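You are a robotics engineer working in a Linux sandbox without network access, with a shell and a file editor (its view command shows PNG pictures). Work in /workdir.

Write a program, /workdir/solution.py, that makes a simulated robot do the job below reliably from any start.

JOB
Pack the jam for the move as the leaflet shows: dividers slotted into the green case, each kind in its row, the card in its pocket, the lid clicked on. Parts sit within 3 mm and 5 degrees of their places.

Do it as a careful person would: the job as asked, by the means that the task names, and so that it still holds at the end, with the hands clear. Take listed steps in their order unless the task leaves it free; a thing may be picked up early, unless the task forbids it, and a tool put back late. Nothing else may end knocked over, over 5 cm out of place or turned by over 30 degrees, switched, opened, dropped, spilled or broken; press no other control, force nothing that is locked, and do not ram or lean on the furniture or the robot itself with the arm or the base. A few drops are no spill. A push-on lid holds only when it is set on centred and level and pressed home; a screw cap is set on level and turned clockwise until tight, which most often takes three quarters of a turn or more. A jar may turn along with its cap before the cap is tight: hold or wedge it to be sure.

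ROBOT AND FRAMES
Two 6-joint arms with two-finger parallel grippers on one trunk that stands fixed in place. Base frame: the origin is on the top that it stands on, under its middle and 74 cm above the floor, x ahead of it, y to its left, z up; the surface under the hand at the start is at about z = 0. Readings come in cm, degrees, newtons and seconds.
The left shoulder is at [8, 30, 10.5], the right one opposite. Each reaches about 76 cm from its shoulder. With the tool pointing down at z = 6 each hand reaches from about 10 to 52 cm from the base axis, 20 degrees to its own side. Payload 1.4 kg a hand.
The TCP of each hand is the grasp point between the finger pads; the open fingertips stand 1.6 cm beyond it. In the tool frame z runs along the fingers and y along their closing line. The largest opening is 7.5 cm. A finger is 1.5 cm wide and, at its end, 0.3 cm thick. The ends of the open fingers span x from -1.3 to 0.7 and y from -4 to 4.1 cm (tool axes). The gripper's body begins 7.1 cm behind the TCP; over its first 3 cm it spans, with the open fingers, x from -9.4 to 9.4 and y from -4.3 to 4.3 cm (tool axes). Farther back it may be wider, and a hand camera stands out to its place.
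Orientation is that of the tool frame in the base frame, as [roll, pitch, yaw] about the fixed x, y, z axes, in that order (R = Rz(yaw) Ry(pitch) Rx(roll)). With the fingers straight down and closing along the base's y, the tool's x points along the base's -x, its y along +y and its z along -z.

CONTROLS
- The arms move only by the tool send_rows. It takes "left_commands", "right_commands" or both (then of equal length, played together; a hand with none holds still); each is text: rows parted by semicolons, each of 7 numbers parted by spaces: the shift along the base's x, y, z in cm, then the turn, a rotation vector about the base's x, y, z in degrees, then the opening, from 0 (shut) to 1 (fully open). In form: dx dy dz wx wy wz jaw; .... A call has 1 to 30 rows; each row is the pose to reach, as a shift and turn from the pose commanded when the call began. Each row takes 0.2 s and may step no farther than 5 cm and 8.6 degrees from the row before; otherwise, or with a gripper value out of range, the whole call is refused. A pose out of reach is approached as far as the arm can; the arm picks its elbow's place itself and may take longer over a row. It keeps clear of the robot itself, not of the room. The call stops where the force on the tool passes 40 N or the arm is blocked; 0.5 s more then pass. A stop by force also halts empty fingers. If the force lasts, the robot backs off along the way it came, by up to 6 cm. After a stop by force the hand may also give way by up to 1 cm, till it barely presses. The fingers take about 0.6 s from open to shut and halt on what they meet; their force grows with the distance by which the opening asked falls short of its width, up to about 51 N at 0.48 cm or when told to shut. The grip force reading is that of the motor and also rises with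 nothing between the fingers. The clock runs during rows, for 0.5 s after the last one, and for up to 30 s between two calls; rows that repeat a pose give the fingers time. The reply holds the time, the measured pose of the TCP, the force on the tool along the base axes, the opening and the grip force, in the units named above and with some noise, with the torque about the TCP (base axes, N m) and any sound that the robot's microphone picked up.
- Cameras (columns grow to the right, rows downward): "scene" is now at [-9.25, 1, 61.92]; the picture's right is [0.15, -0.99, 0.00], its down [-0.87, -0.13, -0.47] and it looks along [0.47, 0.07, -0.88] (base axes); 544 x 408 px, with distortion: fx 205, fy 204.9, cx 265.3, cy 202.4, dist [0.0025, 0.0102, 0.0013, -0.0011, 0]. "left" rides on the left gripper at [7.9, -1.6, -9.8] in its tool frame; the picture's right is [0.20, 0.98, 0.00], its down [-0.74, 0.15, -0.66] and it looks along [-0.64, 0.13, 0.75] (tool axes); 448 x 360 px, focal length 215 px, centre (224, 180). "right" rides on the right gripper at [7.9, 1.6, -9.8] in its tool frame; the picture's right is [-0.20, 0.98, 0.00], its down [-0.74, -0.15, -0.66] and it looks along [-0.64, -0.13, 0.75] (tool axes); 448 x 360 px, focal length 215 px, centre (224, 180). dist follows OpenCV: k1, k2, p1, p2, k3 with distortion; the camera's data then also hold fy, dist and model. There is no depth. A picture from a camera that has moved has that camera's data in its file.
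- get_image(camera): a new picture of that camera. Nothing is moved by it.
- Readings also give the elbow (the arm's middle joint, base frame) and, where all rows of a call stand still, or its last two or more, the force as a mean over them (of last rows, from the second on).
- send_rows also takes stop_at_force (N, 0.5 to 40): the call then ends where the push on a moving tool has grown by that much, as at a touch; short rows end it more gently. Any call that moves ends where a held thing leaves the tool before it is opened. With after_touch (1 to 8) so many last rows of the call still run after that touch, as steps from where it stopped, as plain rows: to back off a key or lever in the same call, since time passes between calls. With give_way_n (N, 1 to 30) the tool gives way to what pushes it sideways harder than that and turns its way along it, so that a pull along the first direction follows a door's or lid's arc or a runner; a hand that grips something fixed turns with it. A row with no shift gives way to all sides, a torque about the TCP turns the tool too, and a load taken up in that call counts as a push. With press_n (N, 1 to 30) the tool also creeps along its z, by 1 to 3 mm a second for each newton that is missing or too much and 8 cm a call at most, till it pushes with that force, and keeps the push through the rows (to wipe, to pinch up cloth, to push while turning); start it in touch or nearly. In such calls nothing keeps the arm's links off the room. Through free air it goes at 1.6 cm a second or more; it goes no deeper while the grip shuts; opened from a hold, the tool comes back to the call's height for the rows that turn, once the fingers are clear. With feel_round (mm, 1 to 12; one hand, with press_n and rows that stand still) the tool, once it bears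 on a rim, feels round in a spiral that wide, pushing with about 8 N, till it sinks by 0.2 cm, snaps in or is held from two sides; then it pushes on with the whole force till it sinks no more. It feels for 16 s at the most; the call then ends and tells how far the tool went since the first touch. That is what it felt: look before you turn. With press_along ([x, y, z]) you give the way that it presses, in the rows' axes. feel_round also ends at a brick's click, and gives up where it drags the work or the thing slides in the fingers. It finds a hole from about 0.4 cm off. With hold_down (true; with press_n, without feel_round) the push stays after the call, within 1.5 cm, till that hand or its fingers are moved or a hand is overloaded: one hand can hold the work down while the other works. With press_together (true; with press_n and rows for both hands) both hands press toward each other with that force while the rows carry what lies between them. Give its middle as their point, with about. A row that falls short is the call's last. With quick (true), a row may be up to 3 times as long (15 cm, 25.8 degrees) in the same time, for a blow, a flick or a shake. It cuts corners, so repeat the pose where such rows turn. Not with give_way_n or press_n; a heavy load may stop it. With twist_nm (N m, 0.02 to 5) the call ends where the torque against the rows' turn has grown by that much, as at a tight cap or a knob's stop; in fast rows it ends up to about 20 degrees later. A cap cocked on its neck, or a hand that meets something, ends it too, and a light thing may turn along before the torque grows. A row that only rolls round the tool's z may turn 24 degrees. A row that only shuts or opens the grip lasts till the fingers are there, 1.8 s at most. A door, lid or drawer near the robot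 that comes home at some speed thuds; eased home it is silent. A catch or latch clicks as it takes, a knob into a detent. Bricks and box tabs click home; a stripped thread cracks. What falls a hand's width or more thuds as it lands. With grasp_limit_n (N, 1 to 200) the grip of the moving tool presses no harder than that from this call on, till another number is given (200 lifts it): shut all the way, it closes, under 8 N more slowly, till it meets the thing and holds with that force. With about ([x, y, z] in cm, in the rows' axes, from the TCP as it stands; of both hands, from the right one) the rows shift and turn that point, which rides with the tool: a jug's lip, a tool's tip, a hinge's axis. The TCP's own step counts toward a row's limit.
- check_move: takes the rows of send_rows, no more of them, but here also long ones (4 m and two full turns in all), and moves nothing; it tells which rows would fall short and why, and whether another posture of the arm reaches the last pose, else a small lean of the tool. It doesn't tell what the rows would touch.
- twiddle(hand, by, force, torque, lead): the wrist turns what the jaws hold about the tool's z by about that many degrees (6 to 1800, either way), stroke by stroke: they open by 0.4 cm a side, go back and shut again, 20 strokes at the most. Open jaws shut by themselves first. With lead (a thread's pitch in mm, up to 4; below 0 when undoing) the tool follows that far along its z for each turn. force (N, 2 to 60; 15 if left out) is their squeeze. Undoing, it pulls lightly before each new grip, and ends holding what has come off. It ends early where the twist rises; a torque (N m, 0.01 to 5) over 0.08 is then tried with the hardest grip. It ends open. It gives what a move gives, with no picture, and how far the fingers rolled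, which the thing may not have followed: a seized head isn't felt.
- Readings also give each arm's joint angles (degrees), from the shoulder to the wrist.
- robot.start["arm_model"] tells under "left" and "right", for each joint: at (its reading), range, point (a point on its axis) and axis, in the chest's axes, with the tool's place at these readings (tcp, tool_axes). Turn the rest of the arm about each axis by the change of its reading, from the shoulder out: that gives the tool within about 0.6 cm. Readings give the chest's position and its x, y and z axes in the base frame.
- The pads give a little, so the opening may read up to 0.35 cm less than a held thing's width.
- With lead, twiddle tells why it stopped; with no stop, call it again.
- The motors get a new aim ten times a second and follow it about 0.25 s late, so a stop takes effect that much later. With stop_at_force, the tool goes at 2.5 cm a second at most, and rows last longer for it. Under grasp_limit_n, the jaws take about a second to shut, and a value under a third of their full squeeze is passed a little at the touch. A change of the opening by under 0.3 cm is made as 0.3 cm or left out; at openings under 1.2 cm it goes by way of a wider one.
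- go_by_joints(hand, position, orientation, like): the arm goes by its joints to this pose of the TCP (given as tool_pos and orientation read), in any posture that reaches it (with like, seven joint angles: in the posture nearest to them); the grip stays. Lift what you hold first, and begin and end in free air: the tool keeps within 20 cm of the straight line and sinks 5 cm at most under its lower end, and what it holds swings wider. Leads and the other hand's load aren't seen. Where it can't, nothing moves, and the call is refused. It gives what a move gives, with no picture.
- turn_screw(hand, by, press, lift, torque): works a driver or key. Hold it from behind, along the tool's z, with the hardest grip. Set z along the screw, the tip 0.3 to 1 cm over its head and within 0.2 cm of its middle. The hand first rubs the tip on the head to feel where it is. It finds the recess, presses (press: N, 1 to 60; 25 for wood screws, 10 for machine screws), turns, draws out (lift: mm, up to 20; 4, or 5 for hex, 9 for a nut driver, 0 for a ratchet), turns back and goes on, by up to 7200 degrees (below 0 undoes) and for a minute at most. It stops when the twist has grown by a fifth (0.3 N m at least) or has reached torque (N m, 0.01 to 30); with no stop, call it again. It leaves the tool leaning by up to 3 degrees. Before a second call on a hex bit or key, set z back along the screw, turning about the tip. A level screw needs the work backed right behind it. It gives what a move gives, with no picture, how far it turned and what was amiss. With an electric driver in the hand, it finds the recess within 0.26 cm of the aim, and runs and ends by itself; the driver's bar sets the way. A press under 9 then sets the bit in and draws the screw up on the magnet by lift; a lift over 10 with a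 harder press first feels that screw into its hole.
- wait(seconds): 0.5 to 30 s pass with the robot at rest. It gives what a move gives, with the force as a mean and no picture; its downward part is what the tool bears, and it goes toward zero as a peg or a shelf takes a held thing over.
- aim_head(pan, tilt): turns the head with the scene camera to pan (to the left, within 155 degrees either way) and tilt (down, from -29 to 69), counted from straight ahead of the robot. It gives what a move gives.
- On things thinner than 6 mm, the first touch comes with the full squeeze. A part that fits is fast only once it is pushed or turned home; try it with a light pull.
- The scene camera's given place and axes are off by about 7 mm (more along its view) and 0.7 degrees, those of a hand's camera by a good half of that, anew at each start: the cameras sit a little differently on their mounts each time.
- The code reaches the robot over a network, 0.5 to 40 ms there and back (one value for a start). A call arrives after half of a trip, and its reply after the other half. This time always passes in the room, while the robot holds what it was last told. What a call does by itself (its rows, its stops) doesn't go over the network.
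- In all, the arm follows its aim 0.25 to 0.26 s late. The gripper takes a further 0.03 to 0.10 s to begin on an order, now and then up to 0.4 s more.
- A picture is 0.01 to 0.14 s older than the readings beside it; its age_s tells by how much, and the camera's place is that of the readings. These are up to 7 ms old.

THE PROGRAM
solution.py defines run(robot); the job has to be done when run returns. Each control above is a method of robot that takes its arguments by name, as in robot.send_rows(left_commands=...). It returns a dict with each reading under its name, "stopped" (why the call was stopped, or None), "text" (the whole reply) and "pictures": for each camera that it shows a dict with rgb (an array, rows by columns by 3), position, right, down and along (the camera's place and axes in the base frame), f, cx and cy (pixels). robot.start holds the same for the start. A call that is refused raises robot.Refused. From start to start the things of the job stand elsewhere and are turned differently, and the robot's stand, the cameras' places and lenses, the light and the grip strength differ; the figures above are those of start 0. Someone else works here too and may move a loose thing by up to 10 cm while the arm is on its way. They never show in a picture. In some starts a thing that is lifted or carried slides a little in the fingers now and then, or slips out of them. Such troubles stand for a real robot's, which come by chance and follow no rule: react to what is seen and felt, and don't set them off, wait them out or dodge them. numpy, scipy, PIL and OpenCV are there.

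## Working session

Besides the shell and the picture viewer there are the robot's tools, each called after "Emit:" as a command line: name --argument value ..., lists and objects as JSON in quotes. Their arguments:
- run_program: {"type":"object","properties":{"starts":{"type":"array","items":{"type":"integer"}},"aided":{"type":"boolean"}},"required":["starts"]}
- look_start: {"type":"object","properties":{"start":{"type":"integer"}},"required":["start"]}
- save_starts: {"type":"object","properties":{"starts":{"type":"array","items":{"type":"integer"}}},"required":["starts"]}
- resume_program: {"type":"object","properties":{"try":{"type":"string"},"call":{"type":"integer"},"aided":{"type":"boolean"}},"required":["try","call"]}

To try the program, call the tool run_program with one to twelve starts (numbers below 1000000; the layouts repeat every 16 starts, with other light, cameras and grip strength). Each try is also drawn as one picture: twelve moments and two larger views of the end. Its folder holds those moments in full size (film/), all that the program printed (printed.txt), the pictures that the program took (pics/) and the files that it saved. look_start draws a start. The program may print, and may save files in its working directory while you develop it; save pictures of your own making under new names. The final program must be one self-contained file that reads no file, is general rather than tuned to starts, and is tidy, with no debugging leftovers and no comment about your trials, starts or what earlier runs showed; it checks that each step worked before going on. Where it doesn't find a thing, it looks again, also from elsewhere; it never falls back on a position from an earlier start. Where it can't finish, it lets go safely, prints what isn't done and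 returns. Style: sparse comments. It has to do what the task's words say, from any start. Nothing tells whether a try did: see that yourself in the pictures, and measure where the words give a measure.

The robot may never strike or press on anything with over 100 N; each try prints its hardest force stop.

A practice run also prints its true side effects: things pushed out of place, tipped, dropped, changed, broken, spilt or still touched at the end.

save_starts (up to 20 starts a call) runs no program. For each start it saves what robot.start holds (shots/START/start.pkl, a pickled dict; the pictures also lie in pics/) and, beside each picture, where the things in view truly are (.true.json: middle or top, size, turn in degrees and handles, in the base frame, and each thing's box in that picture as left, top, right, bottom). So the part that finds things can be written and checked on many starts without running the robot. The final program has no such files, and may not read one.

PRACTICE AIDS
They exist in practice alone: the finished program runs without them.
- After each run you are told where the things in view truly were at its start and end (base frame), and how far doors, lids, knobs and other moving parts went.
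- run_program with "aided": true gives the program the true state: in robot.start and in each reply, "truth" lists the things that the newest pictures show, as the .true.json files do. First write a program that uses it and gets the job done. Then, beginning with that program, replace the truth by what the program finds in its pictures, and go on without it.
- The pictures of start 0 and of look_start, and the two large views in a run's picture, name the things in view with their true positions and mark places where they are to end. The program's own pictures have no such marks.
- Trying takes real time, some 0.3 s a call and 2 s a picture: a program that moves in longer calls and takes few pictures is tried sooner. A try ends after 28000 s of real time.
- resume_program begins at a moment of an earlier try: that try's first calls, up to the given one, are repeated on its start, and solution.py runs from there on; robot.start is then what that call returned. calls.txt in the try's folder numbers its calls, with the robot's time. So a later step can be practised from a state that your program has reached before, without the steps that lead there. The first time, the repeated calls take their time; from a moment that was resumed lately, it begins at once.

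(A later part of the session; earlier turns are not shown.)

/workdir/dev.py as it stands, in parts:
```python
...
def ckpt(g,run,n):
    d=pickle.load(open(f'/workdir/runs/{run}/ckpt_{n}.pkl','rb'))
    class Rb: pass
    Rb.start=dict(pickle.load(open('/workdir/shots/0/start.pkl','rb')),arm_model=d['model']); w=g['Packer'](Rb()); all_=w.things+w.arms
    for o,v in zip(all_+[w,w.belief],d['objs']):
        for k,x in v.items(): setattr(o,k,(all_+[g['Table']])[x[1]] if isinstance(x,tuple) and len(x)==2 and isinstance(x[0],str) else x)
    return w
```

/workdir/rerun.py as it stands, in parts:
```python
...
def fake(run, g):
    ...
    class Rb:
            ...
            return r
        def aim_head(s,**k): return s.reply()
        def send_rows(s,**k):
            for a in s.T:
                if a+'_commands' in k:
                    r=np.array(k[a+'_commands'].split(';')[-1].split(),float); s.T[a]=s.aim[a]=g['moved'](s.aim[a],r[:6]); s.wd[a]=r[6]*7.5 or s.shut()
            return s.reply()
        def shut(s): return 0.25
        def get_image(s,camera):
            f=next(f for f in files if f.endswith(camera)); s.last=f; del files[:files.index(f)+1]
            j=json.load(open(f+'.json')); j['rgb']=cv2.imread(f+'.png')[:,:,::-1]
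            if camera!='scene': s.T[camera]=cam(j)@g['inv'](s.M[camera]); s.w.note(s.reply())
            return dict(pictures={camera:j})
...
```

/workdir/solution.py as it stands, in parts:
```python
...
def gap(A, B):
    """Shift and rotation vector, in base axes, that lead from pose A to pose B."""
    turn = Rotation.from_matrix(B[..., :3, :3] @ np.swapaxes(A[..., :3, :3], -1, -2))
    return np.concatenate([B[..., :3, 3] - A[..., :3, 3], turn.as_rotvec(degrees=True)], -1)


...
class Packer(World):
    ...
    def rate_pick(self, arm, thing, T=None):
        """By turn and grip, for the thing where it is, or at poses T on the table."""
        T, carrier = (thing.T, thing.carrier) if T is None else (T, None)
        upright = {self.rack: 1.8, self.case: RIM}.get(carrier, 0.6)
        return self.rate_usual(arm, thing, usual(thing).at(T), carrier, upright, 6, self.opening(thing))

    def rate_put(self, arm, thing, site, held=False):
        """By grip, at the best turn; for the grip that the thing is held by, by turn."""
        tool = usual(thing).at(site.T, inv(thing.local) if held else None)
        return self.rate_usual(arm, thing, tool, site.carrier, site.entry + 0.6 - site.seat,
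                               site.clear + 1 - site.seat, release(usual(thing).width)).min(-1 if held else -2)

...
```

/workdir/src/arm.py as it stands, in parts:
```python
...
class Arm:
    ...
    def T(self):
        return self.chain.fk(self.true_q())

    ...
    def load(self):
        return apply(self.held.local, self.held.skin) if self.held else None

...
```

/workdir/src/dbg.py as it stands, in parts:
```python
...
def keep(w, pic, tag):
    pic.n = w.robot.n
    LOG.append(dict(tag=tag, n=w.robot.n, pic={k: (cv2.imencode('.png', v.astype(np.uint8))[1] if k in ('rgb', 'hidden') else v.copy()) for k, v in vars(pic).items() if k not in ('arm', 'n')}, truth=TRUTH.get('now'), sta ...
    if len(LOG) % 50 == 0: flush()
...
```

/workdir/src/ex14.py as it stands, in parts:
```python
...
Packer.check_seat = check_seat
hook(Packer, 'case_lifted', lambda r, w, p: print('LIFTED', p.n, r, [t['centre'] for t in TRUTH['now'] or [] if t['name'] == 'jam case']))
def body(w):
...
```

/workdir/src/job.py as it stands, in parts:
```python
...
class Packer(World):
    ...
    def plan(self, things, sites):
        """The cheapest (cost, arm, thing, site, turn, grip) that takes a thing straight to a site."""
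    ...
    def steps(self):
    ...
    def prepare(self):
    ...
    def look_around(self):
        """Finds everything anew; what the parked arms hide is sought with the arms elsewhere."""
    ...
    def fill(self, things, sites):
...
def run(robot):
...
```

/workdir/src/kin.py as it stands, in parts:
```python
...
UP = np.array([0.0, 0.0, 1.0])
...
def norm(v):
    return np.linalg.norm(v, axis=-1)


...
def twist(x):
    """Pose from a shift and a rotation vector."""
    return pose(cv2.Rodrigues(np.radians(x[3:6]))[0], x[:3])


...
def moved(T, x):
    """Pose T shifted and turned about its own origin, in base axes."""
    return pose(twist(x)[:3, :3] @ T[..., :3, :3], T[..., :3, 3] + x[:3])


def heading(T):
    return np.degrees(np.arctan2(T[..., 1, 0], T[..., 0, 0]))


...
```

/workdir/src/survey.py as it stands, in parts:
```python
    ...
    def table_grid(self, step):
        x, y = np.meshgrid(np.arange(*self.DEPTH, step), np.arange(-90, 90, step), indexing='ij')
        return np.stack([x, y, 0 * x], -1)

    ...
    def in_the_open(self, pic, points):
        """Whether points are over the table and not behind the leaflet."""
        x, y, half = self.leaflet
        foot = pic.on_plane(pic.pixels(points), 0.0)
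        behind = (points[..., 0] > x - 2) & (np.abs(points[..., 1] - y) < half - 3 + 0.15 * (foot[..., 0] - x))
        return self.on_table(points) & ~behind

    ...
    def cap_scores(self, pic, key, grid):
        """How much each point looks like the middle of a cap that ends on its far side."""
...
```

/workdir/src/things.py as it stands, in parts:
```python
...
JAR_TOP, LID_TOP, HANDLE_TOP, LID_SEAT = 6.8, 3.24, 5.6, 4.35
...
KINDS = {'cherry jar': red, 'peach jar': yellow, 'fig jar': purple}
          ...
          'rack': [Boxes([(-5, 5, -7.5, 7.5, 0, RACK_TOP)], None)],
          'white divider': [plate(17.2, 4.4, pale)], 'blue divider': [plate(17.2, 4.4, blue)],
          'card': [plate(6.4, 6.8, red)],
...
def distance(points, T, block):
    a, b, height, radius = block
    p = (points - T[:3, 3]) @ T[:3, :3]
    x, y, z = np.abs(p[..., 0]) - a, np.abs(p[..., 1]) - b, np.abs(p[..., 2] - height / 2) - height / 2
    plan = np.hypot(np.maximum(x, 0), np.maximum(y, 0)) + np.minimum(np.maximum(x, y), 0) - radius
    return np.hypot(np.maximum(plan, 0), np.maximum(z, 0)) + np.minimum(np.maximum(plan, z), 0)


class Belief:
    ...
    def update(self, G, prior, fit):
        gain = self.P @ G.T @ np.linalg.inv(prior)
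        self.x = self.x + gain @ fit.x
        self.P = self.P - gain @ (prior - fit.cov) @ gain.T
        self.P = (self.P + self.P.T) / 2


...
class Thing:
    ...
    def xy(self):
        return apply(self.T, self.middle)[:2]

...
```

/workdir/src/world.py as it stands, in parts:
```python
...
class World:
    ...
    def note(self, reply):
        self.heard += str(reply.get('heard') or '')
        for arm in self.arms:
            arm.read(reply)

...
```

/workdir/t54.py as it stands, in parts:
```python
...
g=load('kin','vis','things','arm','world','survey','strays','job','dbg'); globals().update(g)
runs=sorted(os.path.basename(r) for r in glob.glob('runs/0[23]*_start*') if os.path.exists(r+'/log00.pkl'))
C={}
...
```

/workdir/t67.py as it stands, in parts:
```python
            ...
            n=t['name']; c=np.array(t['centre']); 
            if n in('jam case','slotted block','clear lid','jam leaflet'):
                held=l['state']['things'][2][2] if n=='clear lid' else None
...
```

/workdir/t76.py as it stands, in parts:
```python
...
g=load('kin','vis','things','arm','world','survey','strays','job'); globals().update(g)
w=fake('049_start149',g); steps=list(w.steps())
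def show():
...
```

```bash
cd /workdir && nproc; cat > t77.py <<'E'
from rerun import *
from multiprocessing import Pool
g=load('kin','vis','things','arm','world','survey','strays','job'); globals().update(g)
def one(seed):
    rng=np.random.default_rng(seed); w=fake('049_start149',g); steps=list(w.steps())
    for a in w.robot.M: w.robot.M[a]=w.robot.M[a]@twist(rng.normal(size=6)*[.01,.01,.01,.05,.05,.05])
    rep=w.robot.reply; dw=rng.normal()*.04
    def reply():
        r=rep()
        for a in('left','right'): r[a+'_width']+=dw
        return r
    w.robot.reply=reply
    try:
        w.prepare(); w.fill(*steps[0]); out=[w.plan(*steps[1])[0]]
        for i in range(2): w.look_around(); out.append(w.plan(*steps[1])[0])
    except Exception as e: out=[repr(e)]
    return '%d %s %s leaf %s case %s %.0f lid %s %.0f rack %s %.0f jars %s'%(seed,out,w.robot.last[-9:],np.round(w.leaflet[:2]),w.case.xy.round(1),heading(w.case.T),w.lid.xy.round(1),heading(w.lid.T),w.rack.xy.round(1),heading(w.rack.T),np.array([j.xy for j in w.jars]).round().astype(int).tolist())
for l in Pool(4).map(one,range(8)): print(l)
E
OMP_NUM_THREADS=1 python t77.py; sed -n 1,200p src/kin.py | grep -n "class Chain" -A75
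```

```text
2
0 [np.float64(1.1933457248695345), np.float64(1.1933457248695345), np.float64(1.1933457248695345)] 131_scene leaf [ 52. -14.] case [ 26.8 -15.4] -70 lid [ 38.5 -63.3] -1 rack [ 33.5 -39.1] -8 jars [[39, 32], [35, 9], [50, 20], [35, 23], [8, 11], [35, 3], [45, -11], [46, 0], [47, -23]]
1 [np.float64(1.1965726588849894), np.float64(1.1965726588849894), np.float64(1.1965726588849894)] 131_scene leaf [ 52. -14.] case [ 26.9 -15.4] -70 lid [ 38.5 -63.4] -1 rack [ 33.5 -39.1] -8 jars [[35, 9], [39, 32], [50, 20], [8, 11], [35, 23], [35, 3], [47, -9], [46, 0], [47, -23]]
2 [np.float64(1.1920064531230254), np.float64(1.1920064531230254), np.float64(1.1920064531230254)] 131_scene leaf [ 52. -14.] case [ 26.9 -15.4] -70 lid [ 38.5 -63.4] -1 rack [ 32.7 -39.1] -8 jars [[35, 9], [39, 32], [50, 20], [8, 11], [35, 23], [35, 3], [47, -9], [44, -1], [47, -23]]
3 [np.float64(1.1957265489706757), np.float64(1.1957265489706757), np.float64(1.1957265489706757)] 131_scene leaf [ 52. -14.] case [ 26.8 -15.4] -70 lid [ 38.5 -63.4] -1 rack [ 33.5 -39.1] -8 jars [[34, 9], [39, 32], [50, 20], [8, 11], [35, 23], [35, 3], [46, 0], [47, -9], [47, -23]]
4 [np.float64(1.1976366848048619), np.float64(1.1976366848048619), np.float64(1.1976366848048619)] 131_scene leaf [ 52. -14.] case [ 26.9 -15.4] -70 lid [ 38.6 -63.3] -1 rack [ 33.5 -39.1] -8 jars [[35, 10], [39, 32], [50, 20], [35, 23], [8, 11], [35, 3], [44, -1], [45, -11], [47, -23]]
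5 [np.float64(1.196454548822154), np.float64(1.196454548822154), np.float64(1.196454548822154)] 131_scene leaf [ 52. -14.] case [ 26.8 -15.4] -70 lid [ 38.5 -63.3] -1 rack [ 33.5 -39.1] -8 jars [[39, 32], [35, 10], [50, 20], [35, 23], [8, 11], [35, 3], [46, 0], [47, -9], [47, -23]]
6 [np.float64(1.1952691274178329), np.float64(1.1952691274178329), np.float64(1.1952691274178329)] 131_scene leaf [ 52. -14.] case [ 26.9 -15.4] -70 lid [ 38.5 -63.3] -1 rack [ 33.5 -39.1] -8 jars [[35, 10], [39, 32], [50, 20], [8, 11], [35, 23], [35, 3], [47, -9], [46, 0], [47, -23]]
7 [np.float64(1.1925895900667889), np.float64(1.1925895900667889), np.float64(1.1925895900667889)] 131_scene leaf [ 52. -14.] case [ 26.9 -15.3] -70 lid [ 38.6 -63.3] -1 rack [ 32.7 -39. ] -8 jars [[35, 9], [39, 32], [50, 20], [8, 11], [35, 23], [35, 3], [45, -11], [44, -1], [47, -23]]
95:class Chain:
96-    """Closed-form kinematics of one arm; both arms use the right arm's signs."""
97-    SHOULDER, UPPER, FOREARM, WRIST = (2.0, 0, 10.5), 26.4, (24.5, 0, 6.0), 7.4
98-    TOOL = np.array([4.4, 0, 16.63])
99-    FLANGE = spin(1, 90)
100-    JOINTS = [0, 1, 3, 4, 5, 6]
101-
102-    def __init__(self, model):
103-        self.base = np.r_[model['point'][0][:2], 0]
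104-        self.side = np.sign(self.base[1])
105-        signs = np.array([-self.side, 1, 1, 1, -self.side, -self.side])
106-        limits = (np.array(model['range'])[self.JOINTS].T - [0, 0, 0, 0, 90, 0]) * signs
107-        self.lo, self.hi = np.sort(limits, axis=0)
108-
109-    def links(self, q):
110-        """Tool poses, and the places of shoulder, elbow and both wrist joints."""
111-        R = spin(2, q[..., 0])
112-        pitch = np.cumsum(q[..., 1:4] - [0, 90, 0], -1)
113-        points = [self.base + R @ self.SHOULDER]
114-        for i, link in enumerate([(0, 0, self.UPPER), self.FOREARM, (self.WRIST, 0, 0)]):
115-            points.append(points[-1] + R @ spin(1, pitch[..., i]) @ link)
116-        R = R @ spin(1, pitch[..., 2]) @ spin(2, -q[..., 4]) @ spin(0, q[..., 5]) @ self.FLANGE
117-        return pose(R, points[-1] + R @ self.TOOL), np.stack(points, -2)
118-
119-    def fk(self, q):
120-        return self.links(q)[0]
121-
122-    def ik(self, T):
123-        """Joint angles, whatever their limits; a pose that is too far gives a straight elbow."""
124-        wrist = T[..., :3, 3] - T[..., :3, :3] @ self.TOOL - self.base
125-        yaw = np.arctan2(wrist[..., 1], wrist[..., 0])
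126-        M = spin(2, -np.degrees(yaw)) @ T[..., :3, :3] @ self.FLANGE.T
127-        pitch = np.arctan2(-M[..., 2, 0], M[..., 0, 0])
128-        r = norm(wrist[..., :2]) - self.WRIST * np.cos(pitch) - self.SHOULDER[0]
129-        z = wrist[..., 2] + self.WRIST * np.sin(pitch) - self.SHOULDER[2]
130-        a, b = self.UPPER, norm(self.FOREARM)
131-        bend = np.arccos(np.clip((r * r + z * z - a * a - b * b) / (2 * a * b), -1, 1))
132-        upper = np.arctan2(r, z) - np.arctan2(b * np.sin(bend), a + b * np.cos(bend))
133-        elbow = bend + np.arctan2(self.FOREARM[2], self.FOREARM[0])
134-        return np.degrees(np.stack([yaw, upper, elbow, pitch - upper - elbow + np.pi / 2,
135-                                    -np.arcsin(np.clip(M[..., 1, 0], -1, 1)),
136-                                    np.arctan2(-M[..., 1, 2], M[..., 1, 1])], -1))
137-
138-    def margin(self, q):
139-        """Degrees left to the nearest joint limit or to a nearly straight elbow."""
140-        return np.minimum(np.minimum(q - self.lo, self.hi - q).min(-1), q[..., 2] - 30)
```

```bash
cd /workdir && cat > t78.py <<'E'
from rerun import *
import time
g=load('kin','vis','things','arm','world','survey','strays','job'); globals().update(g)
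w=fake('049_start149',g); steps=list(w.steps())
w.prepare(); w.fill(*steps[0])
for i in range(3):
    t=time.process_time(); w.look_around(); t1=time.process_time(); w.plan(*steps[1]); print(t1-t,time.process_time()-t1)
a=w.arms[1]; print(w.belief.x[a.slot].round(1)); print(w.belief.x[w.arms[0].slot].round(1)); print(gap(a.MOUNT,a.mount), gap(np.eye(4),w.head))
print(w.rate_pick(a,w.plates[1]).round(1)); print(w.rate_put(a,w.plates[1],steps[1][1][0]).round(1))
v=ckpt(g,'050_start149',int(sorted(glob.glob('runs/050_start149/ckpt*'),key=lambda f:int(f.split('_')[-1][:-4]))[1].split('_')[-1][:-4])); a=v.arms[1]
print(v.belief.x[a.slot].round(1)); print(gap(a.MOUNT,a.mount), gap(np.eye(4),v.head),v.leaflet)
print(v.rate_pick(a,v.plates[1]).round(1))
E
OMP_NUM_THREADS=1 python t78.py; sed -n 30,88p runs/049_start149/calls.txt | tr '\n' ';' | sed 's/send_rows/r/g; s/get_image/img/g; s/aim_head/head/g'; echo; sed -n 30,104p runs/050_start149/calls.txt | tr '\n' ';' | sed 's/send_rows/r/g; s/get_image/img/g; s/aim_head/head/g'; diff runs/049_start149/solution.py old/solution_049_final.py && echo same
```

```text
2.6432083560000024 0.017416336999996673
2.7130676129999998 0.017603496999999635
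2.6614953729999975 0.017419407000001996
[ 2.2 -1.1  0.7 -6.  -0.2 -2.8  0.5  0.1 -0.1  0.1  0.  -0.1  0.3 -0.1  0.7 -0.  -0.   0.  -0.   0.1 -0. ]
[ 2.8 -2.1  3.2 -1.9  1.7 -6.  -0.   0.1 -0.3  0.2  0.  -0.1  0.4  0.2  0.8  0.   0.   0.1  0.1 -0.   0. ]
[-0.53 -0.05  0.03 -0.   -0.47  0.02] [ 0.89 -0.77 -1.56  0.92 -0.44 -1.97]
[[1.7 0.8 0.5 0.4 0.4 0.4 0.4 0.4 0.4 0.4 0.4]
 [inf inf inf inf inf inf inf inf inf inf inf]]
[1.  0.8 0.7 0.7 0.7 0.8 1.  1.2 1.5 1.9 2.4]
[ 1.9 -1.2  0.8 -6.  -0.2 -2.8  0.6  0.1  0.   0.1 -0.  -0.1  0.3 -0.1  0.7 -0.  -0.   0.1 -0.   0.1  0. ]
[-0.53 -0.05  0.03 -0.   -0.48  0.02] [ 0.91 -0.81 -1.53  0.94 -0.46 -1.87] (np.float64(52.5), np.float64(-13.5), 23.0)
[[2.  0.8 0.5 0.4 0.4 0.4 0.4 0.4 0.3 0.4 0.4]
 [inf inf inf inf inf inf inf inf inf inf inf]]
30 39.5 s r;31 39.6 s img;32 42.4 s r;33 42.4 s img;34 44.6 s r;35 44.6 s img;36 49.2 s r;37 53.8 s r;38 55.4 s head;39 55.4 s img;40 57.6 s head;41 57.6 s img;42 59.2 s head;43 59.2 s img;44 65.8 s r;45 68.5 s r;46 68.5 s img;47 71.3 s r;48 71.3 s img;49 73.5 s r;50 73.5 s img;51 77.5 s r;52 77.5 s img;53 79.3 s r;54 79.4 s img;55 82.3 s r;56 82.3 s img;57 84.5 s r;58 84.5 s img;59 88.1 s r;60 89.7 s head;61 89.8 s img;62 92.0 s head;63 92.0 s img;64 93.6 s head;65 93.6 s img;66 111.1 s r;67 114.7 s r;68 114.8 s img;69 116.5 s r;70 116.5 s img;71 118.2 s r;72 118.2 s img;73 119.4 s r;74 121.2 s r;75 121.2 s img;76 124.4 s r;77 127.3 s r;78 127.4 s img;79 128.6 s r;80 129.7 s r;81 129.8 s img;82 131.6 s r;83 133.3 s r;84 135.1 s r;85 136.8 s r;86 136.8 s img;87 138.7 s r;88 140.4 s r;
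30 39.9 s r;31 40.0 s img;32 42.8 s r;33 42.8 s img;34 45.2 s r;35 45.2 s img;36 49.8 s r;37 54.3 s r;38 55.9 s head;39 56.0 s img;40 58.1 s head;41 58.2 s img;42 59.8 s head;43 59.8 s img;44 65.8 s r;45 68.3 s r;46 68.3 s img;47 71.1 s r;48 71.1 s img;49 73.4 s r;50 73.4 s img;51 77.4 s r;52 77.4 s img;53 79.3 s r;54 79.3 s img;55 82.2 s r;56 82.2 s img;57 84.5 s r;58 84.5 s img;59 88.1 s r;60 89.7 s head;61 89.7 s img;62 91.9 s head;63 91.9 s img;64 93.5 s head;65 93.6 s img;66 107.1 s r;67 110.6 s r;68 110.7 s img;69 112.2 s r;70 112.2 s img;71 113.8 s r;72 113.8 s img;73 115.0 s r;74 116.8 s r;75 116.8 s img;76 120.0 s r;77 122.9 s r;78 122.9 s img;79 124.1 s r;80 125.3 s r;81 125.3 s img;82 127.1 s r;83 128.8 s r;84 130.6 s r;85 132.3 s r;86 132.3 s img;87 134.1 s r;88 135.7 s r;89 135.7 s img;90 136.9 s r;91 138.2 s r;92 139.2 s r;93 140.9 s r;94 140.9 s img;95 142.2 s r;96 146.5 s r;97 146.6 s img;98 148.0 s r;99 148.1 s img;100 149.7 s r;101 149.7 s img;102 150.9 s r;103 152.6 s r;104 152.6 s img;same
```

```bash
cd /workdir && cat > t79.py <<'E'
from rerun import *
from multiprocessing import Pool
g=load('kin','vis','things','arm','world','survey','strays','job'); globals().update(g)
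def one(seed):
    rng=np.random.default_rng(seed); w=fake('049_start149',g); steps=list(w.steps()); rb=w.robot
    send=rb.send_rows
    def noisy(**k):
        send(**k)
        for a in rb.T:
            if a+'_commands' in k and rb.aim[a][2,3]>12 and abs(rb.aim[a][1,3])>45: rb.T[a]=moved(rb.aim[a],rng.normal(size=6)*.4-[0,0,.5,0,0,0])
        return rb.reply()
    rb.send_rows=noisy
    gi=rb.get_image
    def img(camera):
        r=gi(camera)
        if camera!='scene': rb.T[camera]=moved(rb.T[camera],rng.normal(size=6)*.04); w.note(rb.reply())
        return r
    rb.get_image=img
    seeks=[]; sk=w.seek
    def seek(p,t): sk(p,t); seeks.append(t.name[:3])
    w.seek=seek
    try: w.prepare(); out=[round(w.plan(*s)[0],1) for s in steps[:2]]
    except Exception as e: out=[repr(e)]
    return '%d %s %s leaf %s case %s lid %s %.0f rack %s %.0f jars %s'%(seed,np.array(out),seeks[3:],np.round(w.leaflet[:2]),w.case.xy.round(1),w.lid.xy.round(1),heading(w.lid.T),w.rack.xy.round(1),heading(w.rack.T),sorted(np.array([j.xy for j in w.jars]).round().astype(int).tolist()))
for l in Pool(2).map(one,range(16)): print(l)
E
OMP_NUM_THREADS=1 python t79.py
```

```text
0 [1.2 1.2] ['rac', 'lid'] leaf [ 52. -13.] case [ 26.8 -15.4] lid [ 38.8 -63.2] -1 rack [ 33.7 -39.6] -8 jars [[8, 12], [35, 3], [35, 10], [35, 23], [39, 32], [44, -1], [47, -23], [47, -9], [50, 20]]
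1 [1.2 1.2] ['rac', 'lid'] leaf [ 52. -13.] case [ 26.8 -15.4] lid [ 38.8 -63.2] -1 rack [ 33.7 -39.6] -8 jars [[8, 11], [35, 3], [35, 10], [35, 23], [39, 32], [44, -1], [45, -10], [46, -24], [50, 20]]
2 [1.2 1.2] ['rac', 'lid'] leaf [ 52. -13.] case [ 26.8 -15.4] lid [ 38.7 -63.2] -1 rack [ 33.6 -39.6] -8 jars [[8, 12], [35, 3], [35, 23], [36, 10], [39, 32], [44, 0], [45, -11], [46, -24], [50, 20]]
3 [1.2 inf] ['rac', 'lid'] leaf [ 52. -14.] case [ 26.9 -15.5] lid [ 14.5 -18.8] 111 rack [ 33.7 -39.7] -8 jars [[8, 11], [35, 3], [35, 9], [35, 23], [39, 32], [44, -1], [45, -11], [46, -24], [49, 19]]
4 [1.2 1.2] ['rac', 'lid'] leaf [ 52. -14.] case [ 26.8 -15.4] lid [ 38.6 -63.2] -1 rack [ 33.6 -39.6] -8 jars [[8, 11], [35, 3], [35, 9], [35, 23], [39, 32], [46, 1], [47, -23], [47, -9], [50, 20]]
5 [1.2 1.2] ['rac', 'lid'] leaf [ 52. -14.] case [ 26.8 -15.5] lid [ 38.7 -63.3] -1 rack [ 33.6 -39.7] -8 jars [[8, 11], [35, 3], [35, 10], [35, 23], [39, 32], [44, -1], [47, -23], [47, -10], [50, 20]]
6 [1.2 1.2] ['rac', 'lid'] leaf [ 52. -14.] case [ 26.8 -15.6] lid [ 38.6 -63.4] -1 rack [ 33.6 -39.8] -8 jars [[8, 11], [35, 3], [35, 9], [35, 23], [39, 32], [44, -1], [45, -11], [47, -23], [50, 20]]
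7 [1.2 1.2] ['rac', 'lid'] leaf [ 52. -14.] case [ 26.7 -15.6] lid [ 38.6 -63.5] -1 rack [ 33.5 -39.9] -8 jars [[8, 11], [34, 9], [35, 3], [35, 23], [39, 32], [44, -1], [45, -11], [47, -23], [50, 20]]
8 [1.2 1.2] ['rac', 'lid'] leaf [ 52. -13.] case [ 26.8 -15.4] lid [ 38.6 -63.2] -1 rack [ 33.6 -39.6] -8 jars [[8, 11], [35, 3], [35, 10], [35, 23], [39, 32], [44, -1], [47, -23], [47, -9], [50, 20]]
9 [1.2 1.2] ['rac', 'lid'] leaf [ 52. -14.] case [ 26.7 -15.5] lid [ 38.5 -63.4] -1 rack [ 33.5 -39.7] -8 jars [[8, 11], [35, 3], [35, 10], [35, 23], [39, 32], [46, 0], [47, -23], [47, -9], [50, 20]]
10 [1.2 1.2] ['rac', 'lid'] leaf [ 52. -14.] case [ 26.7 -15.6] lid [ 38.5 -63.4] -1 rack [ 33.5 -39.8] -8 jars [[8, 11], [35, 3], [35, 9], [35, 23], [39, 32], [46, 0], [47, -23], [47, -9], [50, 20]]
11 [1.2 1.2] ['rac', 'lid'] leaf [ 52. -14.] case [ 26.8 -15.6] lid [ 38.5 -63.4] -1 rack [ 33.5 -39.8] -8 jars [[8, 11], [35, 3], [35, 9], [35, 23], [39, 32], [45, -11], [46, 0], [47, -23], [49, 19]]
12 [1.2 1.2] ['rac', 'lid'] leaf [ 52. -13.] case [ 26.7 -15.4] lid [ 38.6 -63.1] -1 rack [ 33.6 -39.5] -8 jars [[8, 11], [35, 3], [35, 10], [35, 23], [39, 32], [44, 0], [45, -10], [46, -24], [50, 20]]
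13 [1.2 1.2] ['rac', 'lid'] leaf [ 52. -13.] case [ 26.7 -15.5] lid [ 38.6 -63.3] -1 rack [ 33.5 -39.6] -8 jars [[8, 12], [34, 10], [35, 3], [36, 24], [39, 32], [44, -1], [45, -11], [47, -23], [50, 20]]
14 [1.2 1.2] ['rac', 'lid'] leaf [ 52. -13.] case [ 26.8 -15.5] lid [ 38.7 -63.3] -1 rack [ 33.6 -39.6] -8 jars [[8, 11], [35, 3], [35, 10], [35, 23], [39, 32], [44, -1], [47, -23], [47, -9], [50, 20]]
15 [1.2 1.2] ['rac', 'lid'] leaf [ 52. -14.] case [ 26.6 -15.6] lid [ 38.4 -63.4] -1 rack [ 33.4 -39.8] -8 jars [[8, 11], [34, 9], [35, 3], [35, 23], [39, 32], [44, -1], [45, -24], [45, -11], [50, 20]]
```

```bash
cd /workdir; ls shots | tr '\n' ' '; ls -d runs/04[4-9]* runs/05* | sed 's/runs.//; s/_start/:/' | tr '\n' ' '; python - <<'E'
import pickle,numpy as np
a,b=[pickle.load(open('/workdir/shots/%d/start.pkl'%s,'rb')) for s in(5,149)]
print(a['arm_model']['right']['point'][0],b['arm_model']['right']['point'][0],a['right_tool_pos'],b['right_tool_pos'],a['pictures']['scene']['f'],b['pictures']['scene']['f'])
E
```

```text
0 1 10 11 12 13 14 149 15 16 17 18 19 2 20 21 22 23 24 25 26 27 28 29 3 30 31 32 33 34 35 36 37 38 39 4 40 41 42 43 44 45 46 47 48 49 5 50 51 52 53 54 55 6 7 8 9 044:76 044:78 045:76 045:79 046:80 046:81 046:82 046:83 046:84 046:85 046:86 046:87 046:88 046:89 046:90 046:91 047:100 047:101 047:102 047:103 047:92 047:93 047:94 047:95 047:96 047:97 047:98 047:99 048:101 048:112 048:117 048:118 048:133 048:85 049:104 049:105 049:106 049:107 049:108 049:109 049:110 049:111 049:113 049:114 049:115 049:149 050:149 [6.0, -30.0, -4.09] [6.0, -30.0, -4.09] [39.91, -29.69, 12.82] [39.93, -29.7, 12.83] 248.0 247.5
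```

Emit:
save_starts --starts '[76,78,79,80,81,82,83,84,85,86,87,88,89,90,91,92,93,94,95,96]'

```text
shots/76: start.pkl, pics/000_scene.true.json, pics/000_right.true.json, pics/000_left.true.json
shots/78: start.pkl, pics/000_scene.true.json, pics/000_right.true.json, pics/000_left.true.json
shots/79: start.pkl, pics/000_scene.true.json, pics/000_right.true.json, pics/000_left.true.json
shots/80: start.pkl, pics/000_scene.true.json, pics/000_right.true.json, pics/000_left.true.json
shots/81: start.pkl, pics/000_scene.true.json, pics/000_right.true.json, pics/000_left.true.json
shots/82: start.pkl, pics/000_scene.true.json, pics/000_right.true.json, pics/000_left.true.json
shots/83: start.pkl, pics/000_scene.true.json, pics/000_right.true.json, pics/000_left.true.json
shots/84: start.pkl, pics/000_scene.true.json, pics/000_right.true.json, pics/000_left.true.json
shots/85: start.pkl, pics/000_scene.true.json, pics/000_right.true.json, pics/000_left.true.json
shots/86: start.pkl, pics/000_scene.true.json, pics/000_right.true.json, pics/000_left.true.json
shots/87: start.pkl, pics/000_scene.true.json, pics/000_right.true.json, pics/000_left.true.json
shots/88: start.pkl, pics/000_scene.true.json, pics/000_right.true.json, pics/000_left.true.json
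shots/89: start.pkl, pics/000_scene.true.json, pics/000_right.true.json, pics/000_left.true.json
shots/90: start.pkl, pics/000_scene.true.json, pics/000_right.true.json, pics/000_left.true.json
shots/91: start.pkl, pics/000_scene.true.json, pics/000_right.true.json, pics/000_left.true.json
shots/92: start.pkl, pics/000_scene.true.json, pics/000_right.true.json, pics/000_left.true.json
shots/93: start.pkl, pics/000_scene.true.json, pics/000_right.true.json, pics/000_left.true.json
shots/94: start.pkl, pics/000_scene.true.json, pics/000_right.true.json, pics/000_left.true.json
shots/95: start.pkl, pics/000_scene.true.json, pics/000_right.true.json, pics/000_left.true.json
shots/96: start.pkl, pics/000_scene.true.json, pics/000_right.true.json, pics/000_left.true.json
```

Emit:
save_starts --starts '[97,98,99,100,101,102,103,104,105,106,107,108,109,110,111,112,113,114,115,117]'

```text
shots/97: start.pkl, pics/000_scene.true.json, pics/000_right.true.json, pics/000_left.true.json
shots/98: start.pkl, pics/000_scene.true.json, pics/000_right.true.json, pics/000_left.true.json
shots/99: start.pkl, pics/000_scene.true.json, pics/000_right.true.json, pics/000_left.true.json
shots/100: start.pkl, pics/000_scene.true.json, pics/000_right.true.json, pics/000_left.true.json
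shots/101: start.pkl, pics/000_scene.true.json, pics/000_right.true.json, pics/000_left.true.json
shots/102: start.pkl, pics/000_scene.true.json, pics/000_right.true.json, pics/000_left.true.json
shots/103: start.pkl, pics/000_scene.true.json, pics/000_right.true.json, pics/000_left.true.json
shots/104: start.pkl, pics/000_scene.true.json, pics/000_right.true.json, pics/000_left.true.json
shots/105: start.pkl, pics/000_scene.true.json, pics/000_right.true.json, pics/000_left.true.json
shots/106: start.pkl, pics/000_scene.true.json, pics/000_right.true.json, pics/000_left.true.json
shots/107: start.pkl, pics/000_scene.true.json, pics/000_right.true.json, pics/000_left.true.json
shots/108: start.pkl, pics/000_scene.true.json, pics/000_right.true.json, pics/000_left.true.json
shots/109: start.pkl, pics/000_scene.true.json, pics/000_right.true.json, pics/000_left.true.json
shots/110: start.pkl, pics/000_scene.true.json, pics/000_right.true.json, pics/000_left.true.json
shots/111: start.pkl, pics/000_scene.true.json, pics/000_right.true.json, pics/000_left.true.json
shots/112: start.pkl, pics/000_scene.true.json, pics/000_right.true.json, pics/000_left.true.json
shots/113: start.pkl, pics/000_scene.true.json, pics/000_right.true.json, pics/000_left.true.json
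shots/114: start.pkl, pics/000_scene.true.json, pics/000_right.true.json, pics/000_left.true.json
shots/115: start.pkl, pics/000_scene.true.json, pics/000_right.true.json, pics/000_left.true.json
shots/117: start.pkl, pics/000_scene.true.json, pics/000_right.true.json, pics/000_left.true.json
```

Emit:
save_starts --starts '[118,133]'

```text
shots/118: start.pkl, pics/000_scene.true.json, pics/000_right.true.json, pics/000_left.true.json
shots/133: start.pkl, pics/000_scene.true.json, pics/000_right.true.json, pics/000_left.true.json
```

```bash
cd /workdir && cat > t80.py <<'E'
# survey margins over recorded tries: true vs phantom scores
from rerun import *
from multiprocessing import Pool
g=load('kin','vis','things','arm','world','survey','strays','job'); globals().update(g)
if not os.path.exists('v/layouts.pkl'):
    LAY={}
    for d in sorted(glob.glob('runs/04[268]_start*')):
        k=int(d.split('start')[1])%16
        for l in [l for l in pickle.load(open(d+'/log00.pkl','rb')) if l['tag']=='scene'][:3]:
            for t in l['truth'] or []: LAY.setdefault(k,{})[(t['name'],tuple(np.round(t['centre'][:2])))]=t
    pickle.dump(LAY,open('v/layouts.pkl','wb'))
LAY=pickle.load(open('v/layouts.pkl','rb'))
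TN={'case':'jam case','rack':'blue divider','lid':'clear lid'}
def err(k,name,xy):
    n=TN.get(name,name.replace(' jar',' jam jar')); return min(norm(np.array(t['centre'][:2])-xy) for t in LAY[k].values() if t['name']==n)
def one(run):
    k=int(run.split('start')[1])%16; w=fake(run,g); log=[]; se=w.search; sv=w.survey; keep={}
    def search(pic,thing,around,span,*a):
        r=se(pic,thing,around,span,*a)
        if span==0.9 and not pic.arm and keep and hasattr(w,'fits') and not w.fits(thing,r[1]): return r
        if span==0.9 and not pic.arm: log.append((thing.name,r[0],err(k,thing.name,r[1][:2,3]),r[1][:2,3]))
        return r
    def survey(p): keep['p']=p; sv(p)
    w.search=search; w.survey=survey; w.look_around=lambda: log.append(('AROUND',0,0,0))
    try: w.prepare()
    except Exception as e: return run+' '+repr(e)
    out=run.replace('_start',':')
    for n in ('case','rack','lid'):
        L=[l for l in log if l[0]==n]; t=[l[1] for l in L if l[2]<6]; f=[l for l in L if l[2]>=6]; f=max(f,key=lambda l:l[1]) if f else (0,0,0,0)
        out+=' %s %.2f/%.2f'%(n[0],max(t,default=0),f[1])
    grid=w.table_grid(0.4)+UP*JAR_TOP; p=keep['p']; allowed=w.in_the_open(p[-1],grid)
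    for th in [w.case]+w.plates: allowed&=distance(grid-UP*4.5,th.T,th.bulk[0])>1.5
    lo,hi=1,(0,)
    for name,key in KINDS.items():
        s=np.max([w.cap_scores(pic,key,grid) for pic in p],0)*allowed
        for j in w.jars:
            if j.name==name and j.known: d=norm(grid[...,:2]-j.xy); lo=min(lo,s[d<2].max()); s=s*(d>4.4)
        hi=max(hi,(s.max(),name[:3],round(err(k,name,grid.reshape(-1,3)[s.argmax(),:2]),1)))
    out+=' j %.2f/%.2f %s %s'%(lo,*hi)+' err %.1f'%max(err(k,t.name,t.xy) for t in [w.case,w.rack,w.lid]+w.jars if t.known)
    return out+' '+' '.join(l[0][:3] for l in log if l[0] not in('case','rack','lid'))+' '+' '.join('-'+t.name for t in w.things if not t.known)
runs=sys.argv[1:] or [d[5:] for d in sorted(glob.glob('runs/04[6-9]_*')+glob.glob('runs/05*'))]
for l in Pool(2).imap(one,runs): print(l,flush=True)
E
OMP_NUM_THREADS=1 python t80.py
```

```text
046:80 c 0.92/0.21 r 0.43/0.00 l 0.71/0.15 j 0.98/0.52 che 3.9 err 1.1  
046:81 c 0.97/0.50 r 0.56/0.00 l 0.71/0.26 j 1.00/0.59 che 17.4 err 1.9  
046:82 c 0.94/0.37 r 0.70/0.00 l 0.71/0.00 j 0.97/0.59 che 7.5 err 1.5  
046:83 c 0.58/0.23 r 0.59/0.32 l 0.61/0.24 j 0.83/0.98 che 2.4 err 4.4  
046:84 c 0.98/0.45 r 0.64/0.00 l 0.66/0.19 j 0.92/0.51 che 72.4 err 1.3  
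046:85 c 0.82/0.27 r 0.58/0.00 l 0.72/0.16 j 0.79/0.78 che 1.7 err 3.9  
046:86 c 0.91/0.24 r 0.45/0.29 l 0.73/0.22 j 1.00/0.63 che 5.8 err 2.6  
046:87 c 0.86/0.37 r 0.59/0.00 l 0.66/0.00 j 1.00/0.58 che 6.4 err 0.6  
046:88 c 0.89/0.24 r 0.61/0.00 l 0.67/0.11 j 0.97/0.59 che 4.5 err 1.2  
046:89 c 0.94/0.36 r 0.43/0.26 l 0.80/0.13 j 0.75/0.52 che 9.5 err 1.9  
046:90 c 0.95/0.31 r 0.52/0.16 l 0.60/0.00 j 0.95/0.60 che 4.8 err 1.2  
046:91 c 0.89/0.14 r 0.57/0.24 l 0.77/0.00 j 1.00/0.64 che 7.8 err 1.2  
047:100 c 0.92/0.44 r 0.55/0.40 l 0.70/0.14 j 1.00/0.49 che 73.3 err 1.5  
047:101 c 0.79/0.23 r 0.62/0.36 l 0.82/0.00 j 0.95/0.58 che 11.2 err 3.0  
047:102 c 0.96/0.13 r 0.52/0.31 l 0.71/0.16 j 0.98/0.59 che 13.4 err 2.7  
047:103 c 0.97/0.23 r 0.57/0.27 l 0.71/0.00 j 0.96/0.56 che 5.8 err 0.6  
047:92 c 0.98/0.14 r 0.56/0.00 l 0.59/0.17 j 0.97/0.61 che 20.2 err 1.3  
047:93 c 0.94/0.15 r 0.54/0.32 l 0.76/0.05 j 0.90/0.55 che 4.9 err 1.2  
047_start94 KeyError(14)
047_start95 KeyError(15)
047:96 c 0.70/0.19 r 0.39/0.08 l 0.67/0.14 j 0.97/0.51 che 4.1 err 1.2  
047:97 c 0.71/0.15 r 0.47/0.00 l 0.68/0.21 j 1.00/1.00 pea 1.3 err 8.4  
047:98 c 0.89/0.32 r 0.69/0.00 l 0.59/0.17 j 1.00/0.61 che 3.6 err 1.1  
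047:99 c 0.96/0.35 r 0.63/0.34 l 0.64/0.17 j 0.98/0.49 che 4.1 err 2.4  
048:101 c 0.79/0.25 r 0.62/0.35 l 0.83/0.00 j 0.96/0.56 che 11.2 err 3.3  
048:112 c 0.93/0.21 r 0.47/0.24 l 0.72/0.27 j 0.98/0.52 che 3.8 err 1.0  
048:117 c 0.94/0.33 r 0.62/0.42 l 0.66/0.00 j 0.68/0.60 che 12.1 err 3.0 pea pea pea 
048:118 c 0.60/0.15 r 0.45/0.19 l 0.71/0.22 j 1.00/0.60 che 14.3 err 2.2  
048:133 c 0.80/0.27 r 0.60/0.32 l 0.72/0.00 j 0.96/0.61 che 11.3 err 3.5  
048:85 c 0.83/0.27 r 0.57/0.33 l 0.72/0.56 j 0.84/0.56 che 4.0 err 3.8  
049:104 c 0.91/0.28 r 0.57/0.00 l 0.59/0.13 j 0.97/0.59 che 5.8 err 1.3  
049:105 c 0.99/0.21 r 0.31/0.16 l 0.63/0.23 j 0.87/0.67 che 5.3 err 1.4  
049:106 c 0.74/0.26 r 0.48/0.27 l 0.61/0.22 j 0.99/0.75 che 4.4 err 1.2  
049:107 c 0.89/0.19 r 0.55/0.00 l 0.82/0.24 j 0.99/0.64 che 7.9 err 1.0  
049:108 c 0.86/0.15 r 0.55/0.00 l 0.71/0.13 j 1.00/0.56 che 3.7 err 6.2  
049:109 c 0.95/0.15 r 0.52/0.00 l 0.73/0.14 j 0.96/1.00 pea 0.5 err 8.2  
049_start110 KeyError(14)
049_start111 KeyError(15)
049:113 c 0.97/0.42 r 0.47/0.00 l 0.77/0.10 j 1.00/0.50 che 18.0 err 1.5  
049:114 c 0.81/0.32 r 0.62/0.00 l 0.78/0.21 j 1.00/0.57 che 65.3 err 1.1  
049:115 c 0.97/0.22 r 0.63/0.35 l 0.65/0.14 j 0.98/0.51 che 7.1 err 3.2  
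049:149 c 0.74/0.26 r 0.70/0.00 l 0.72/0.22 j 0.94/0.66 che 3.7 err 3.8  
050:149 c 0.75/0.25 r 0.69/0.00 l 0.74/0.20 j 0.94/0.68 pea 2.4 err 3.8  
```

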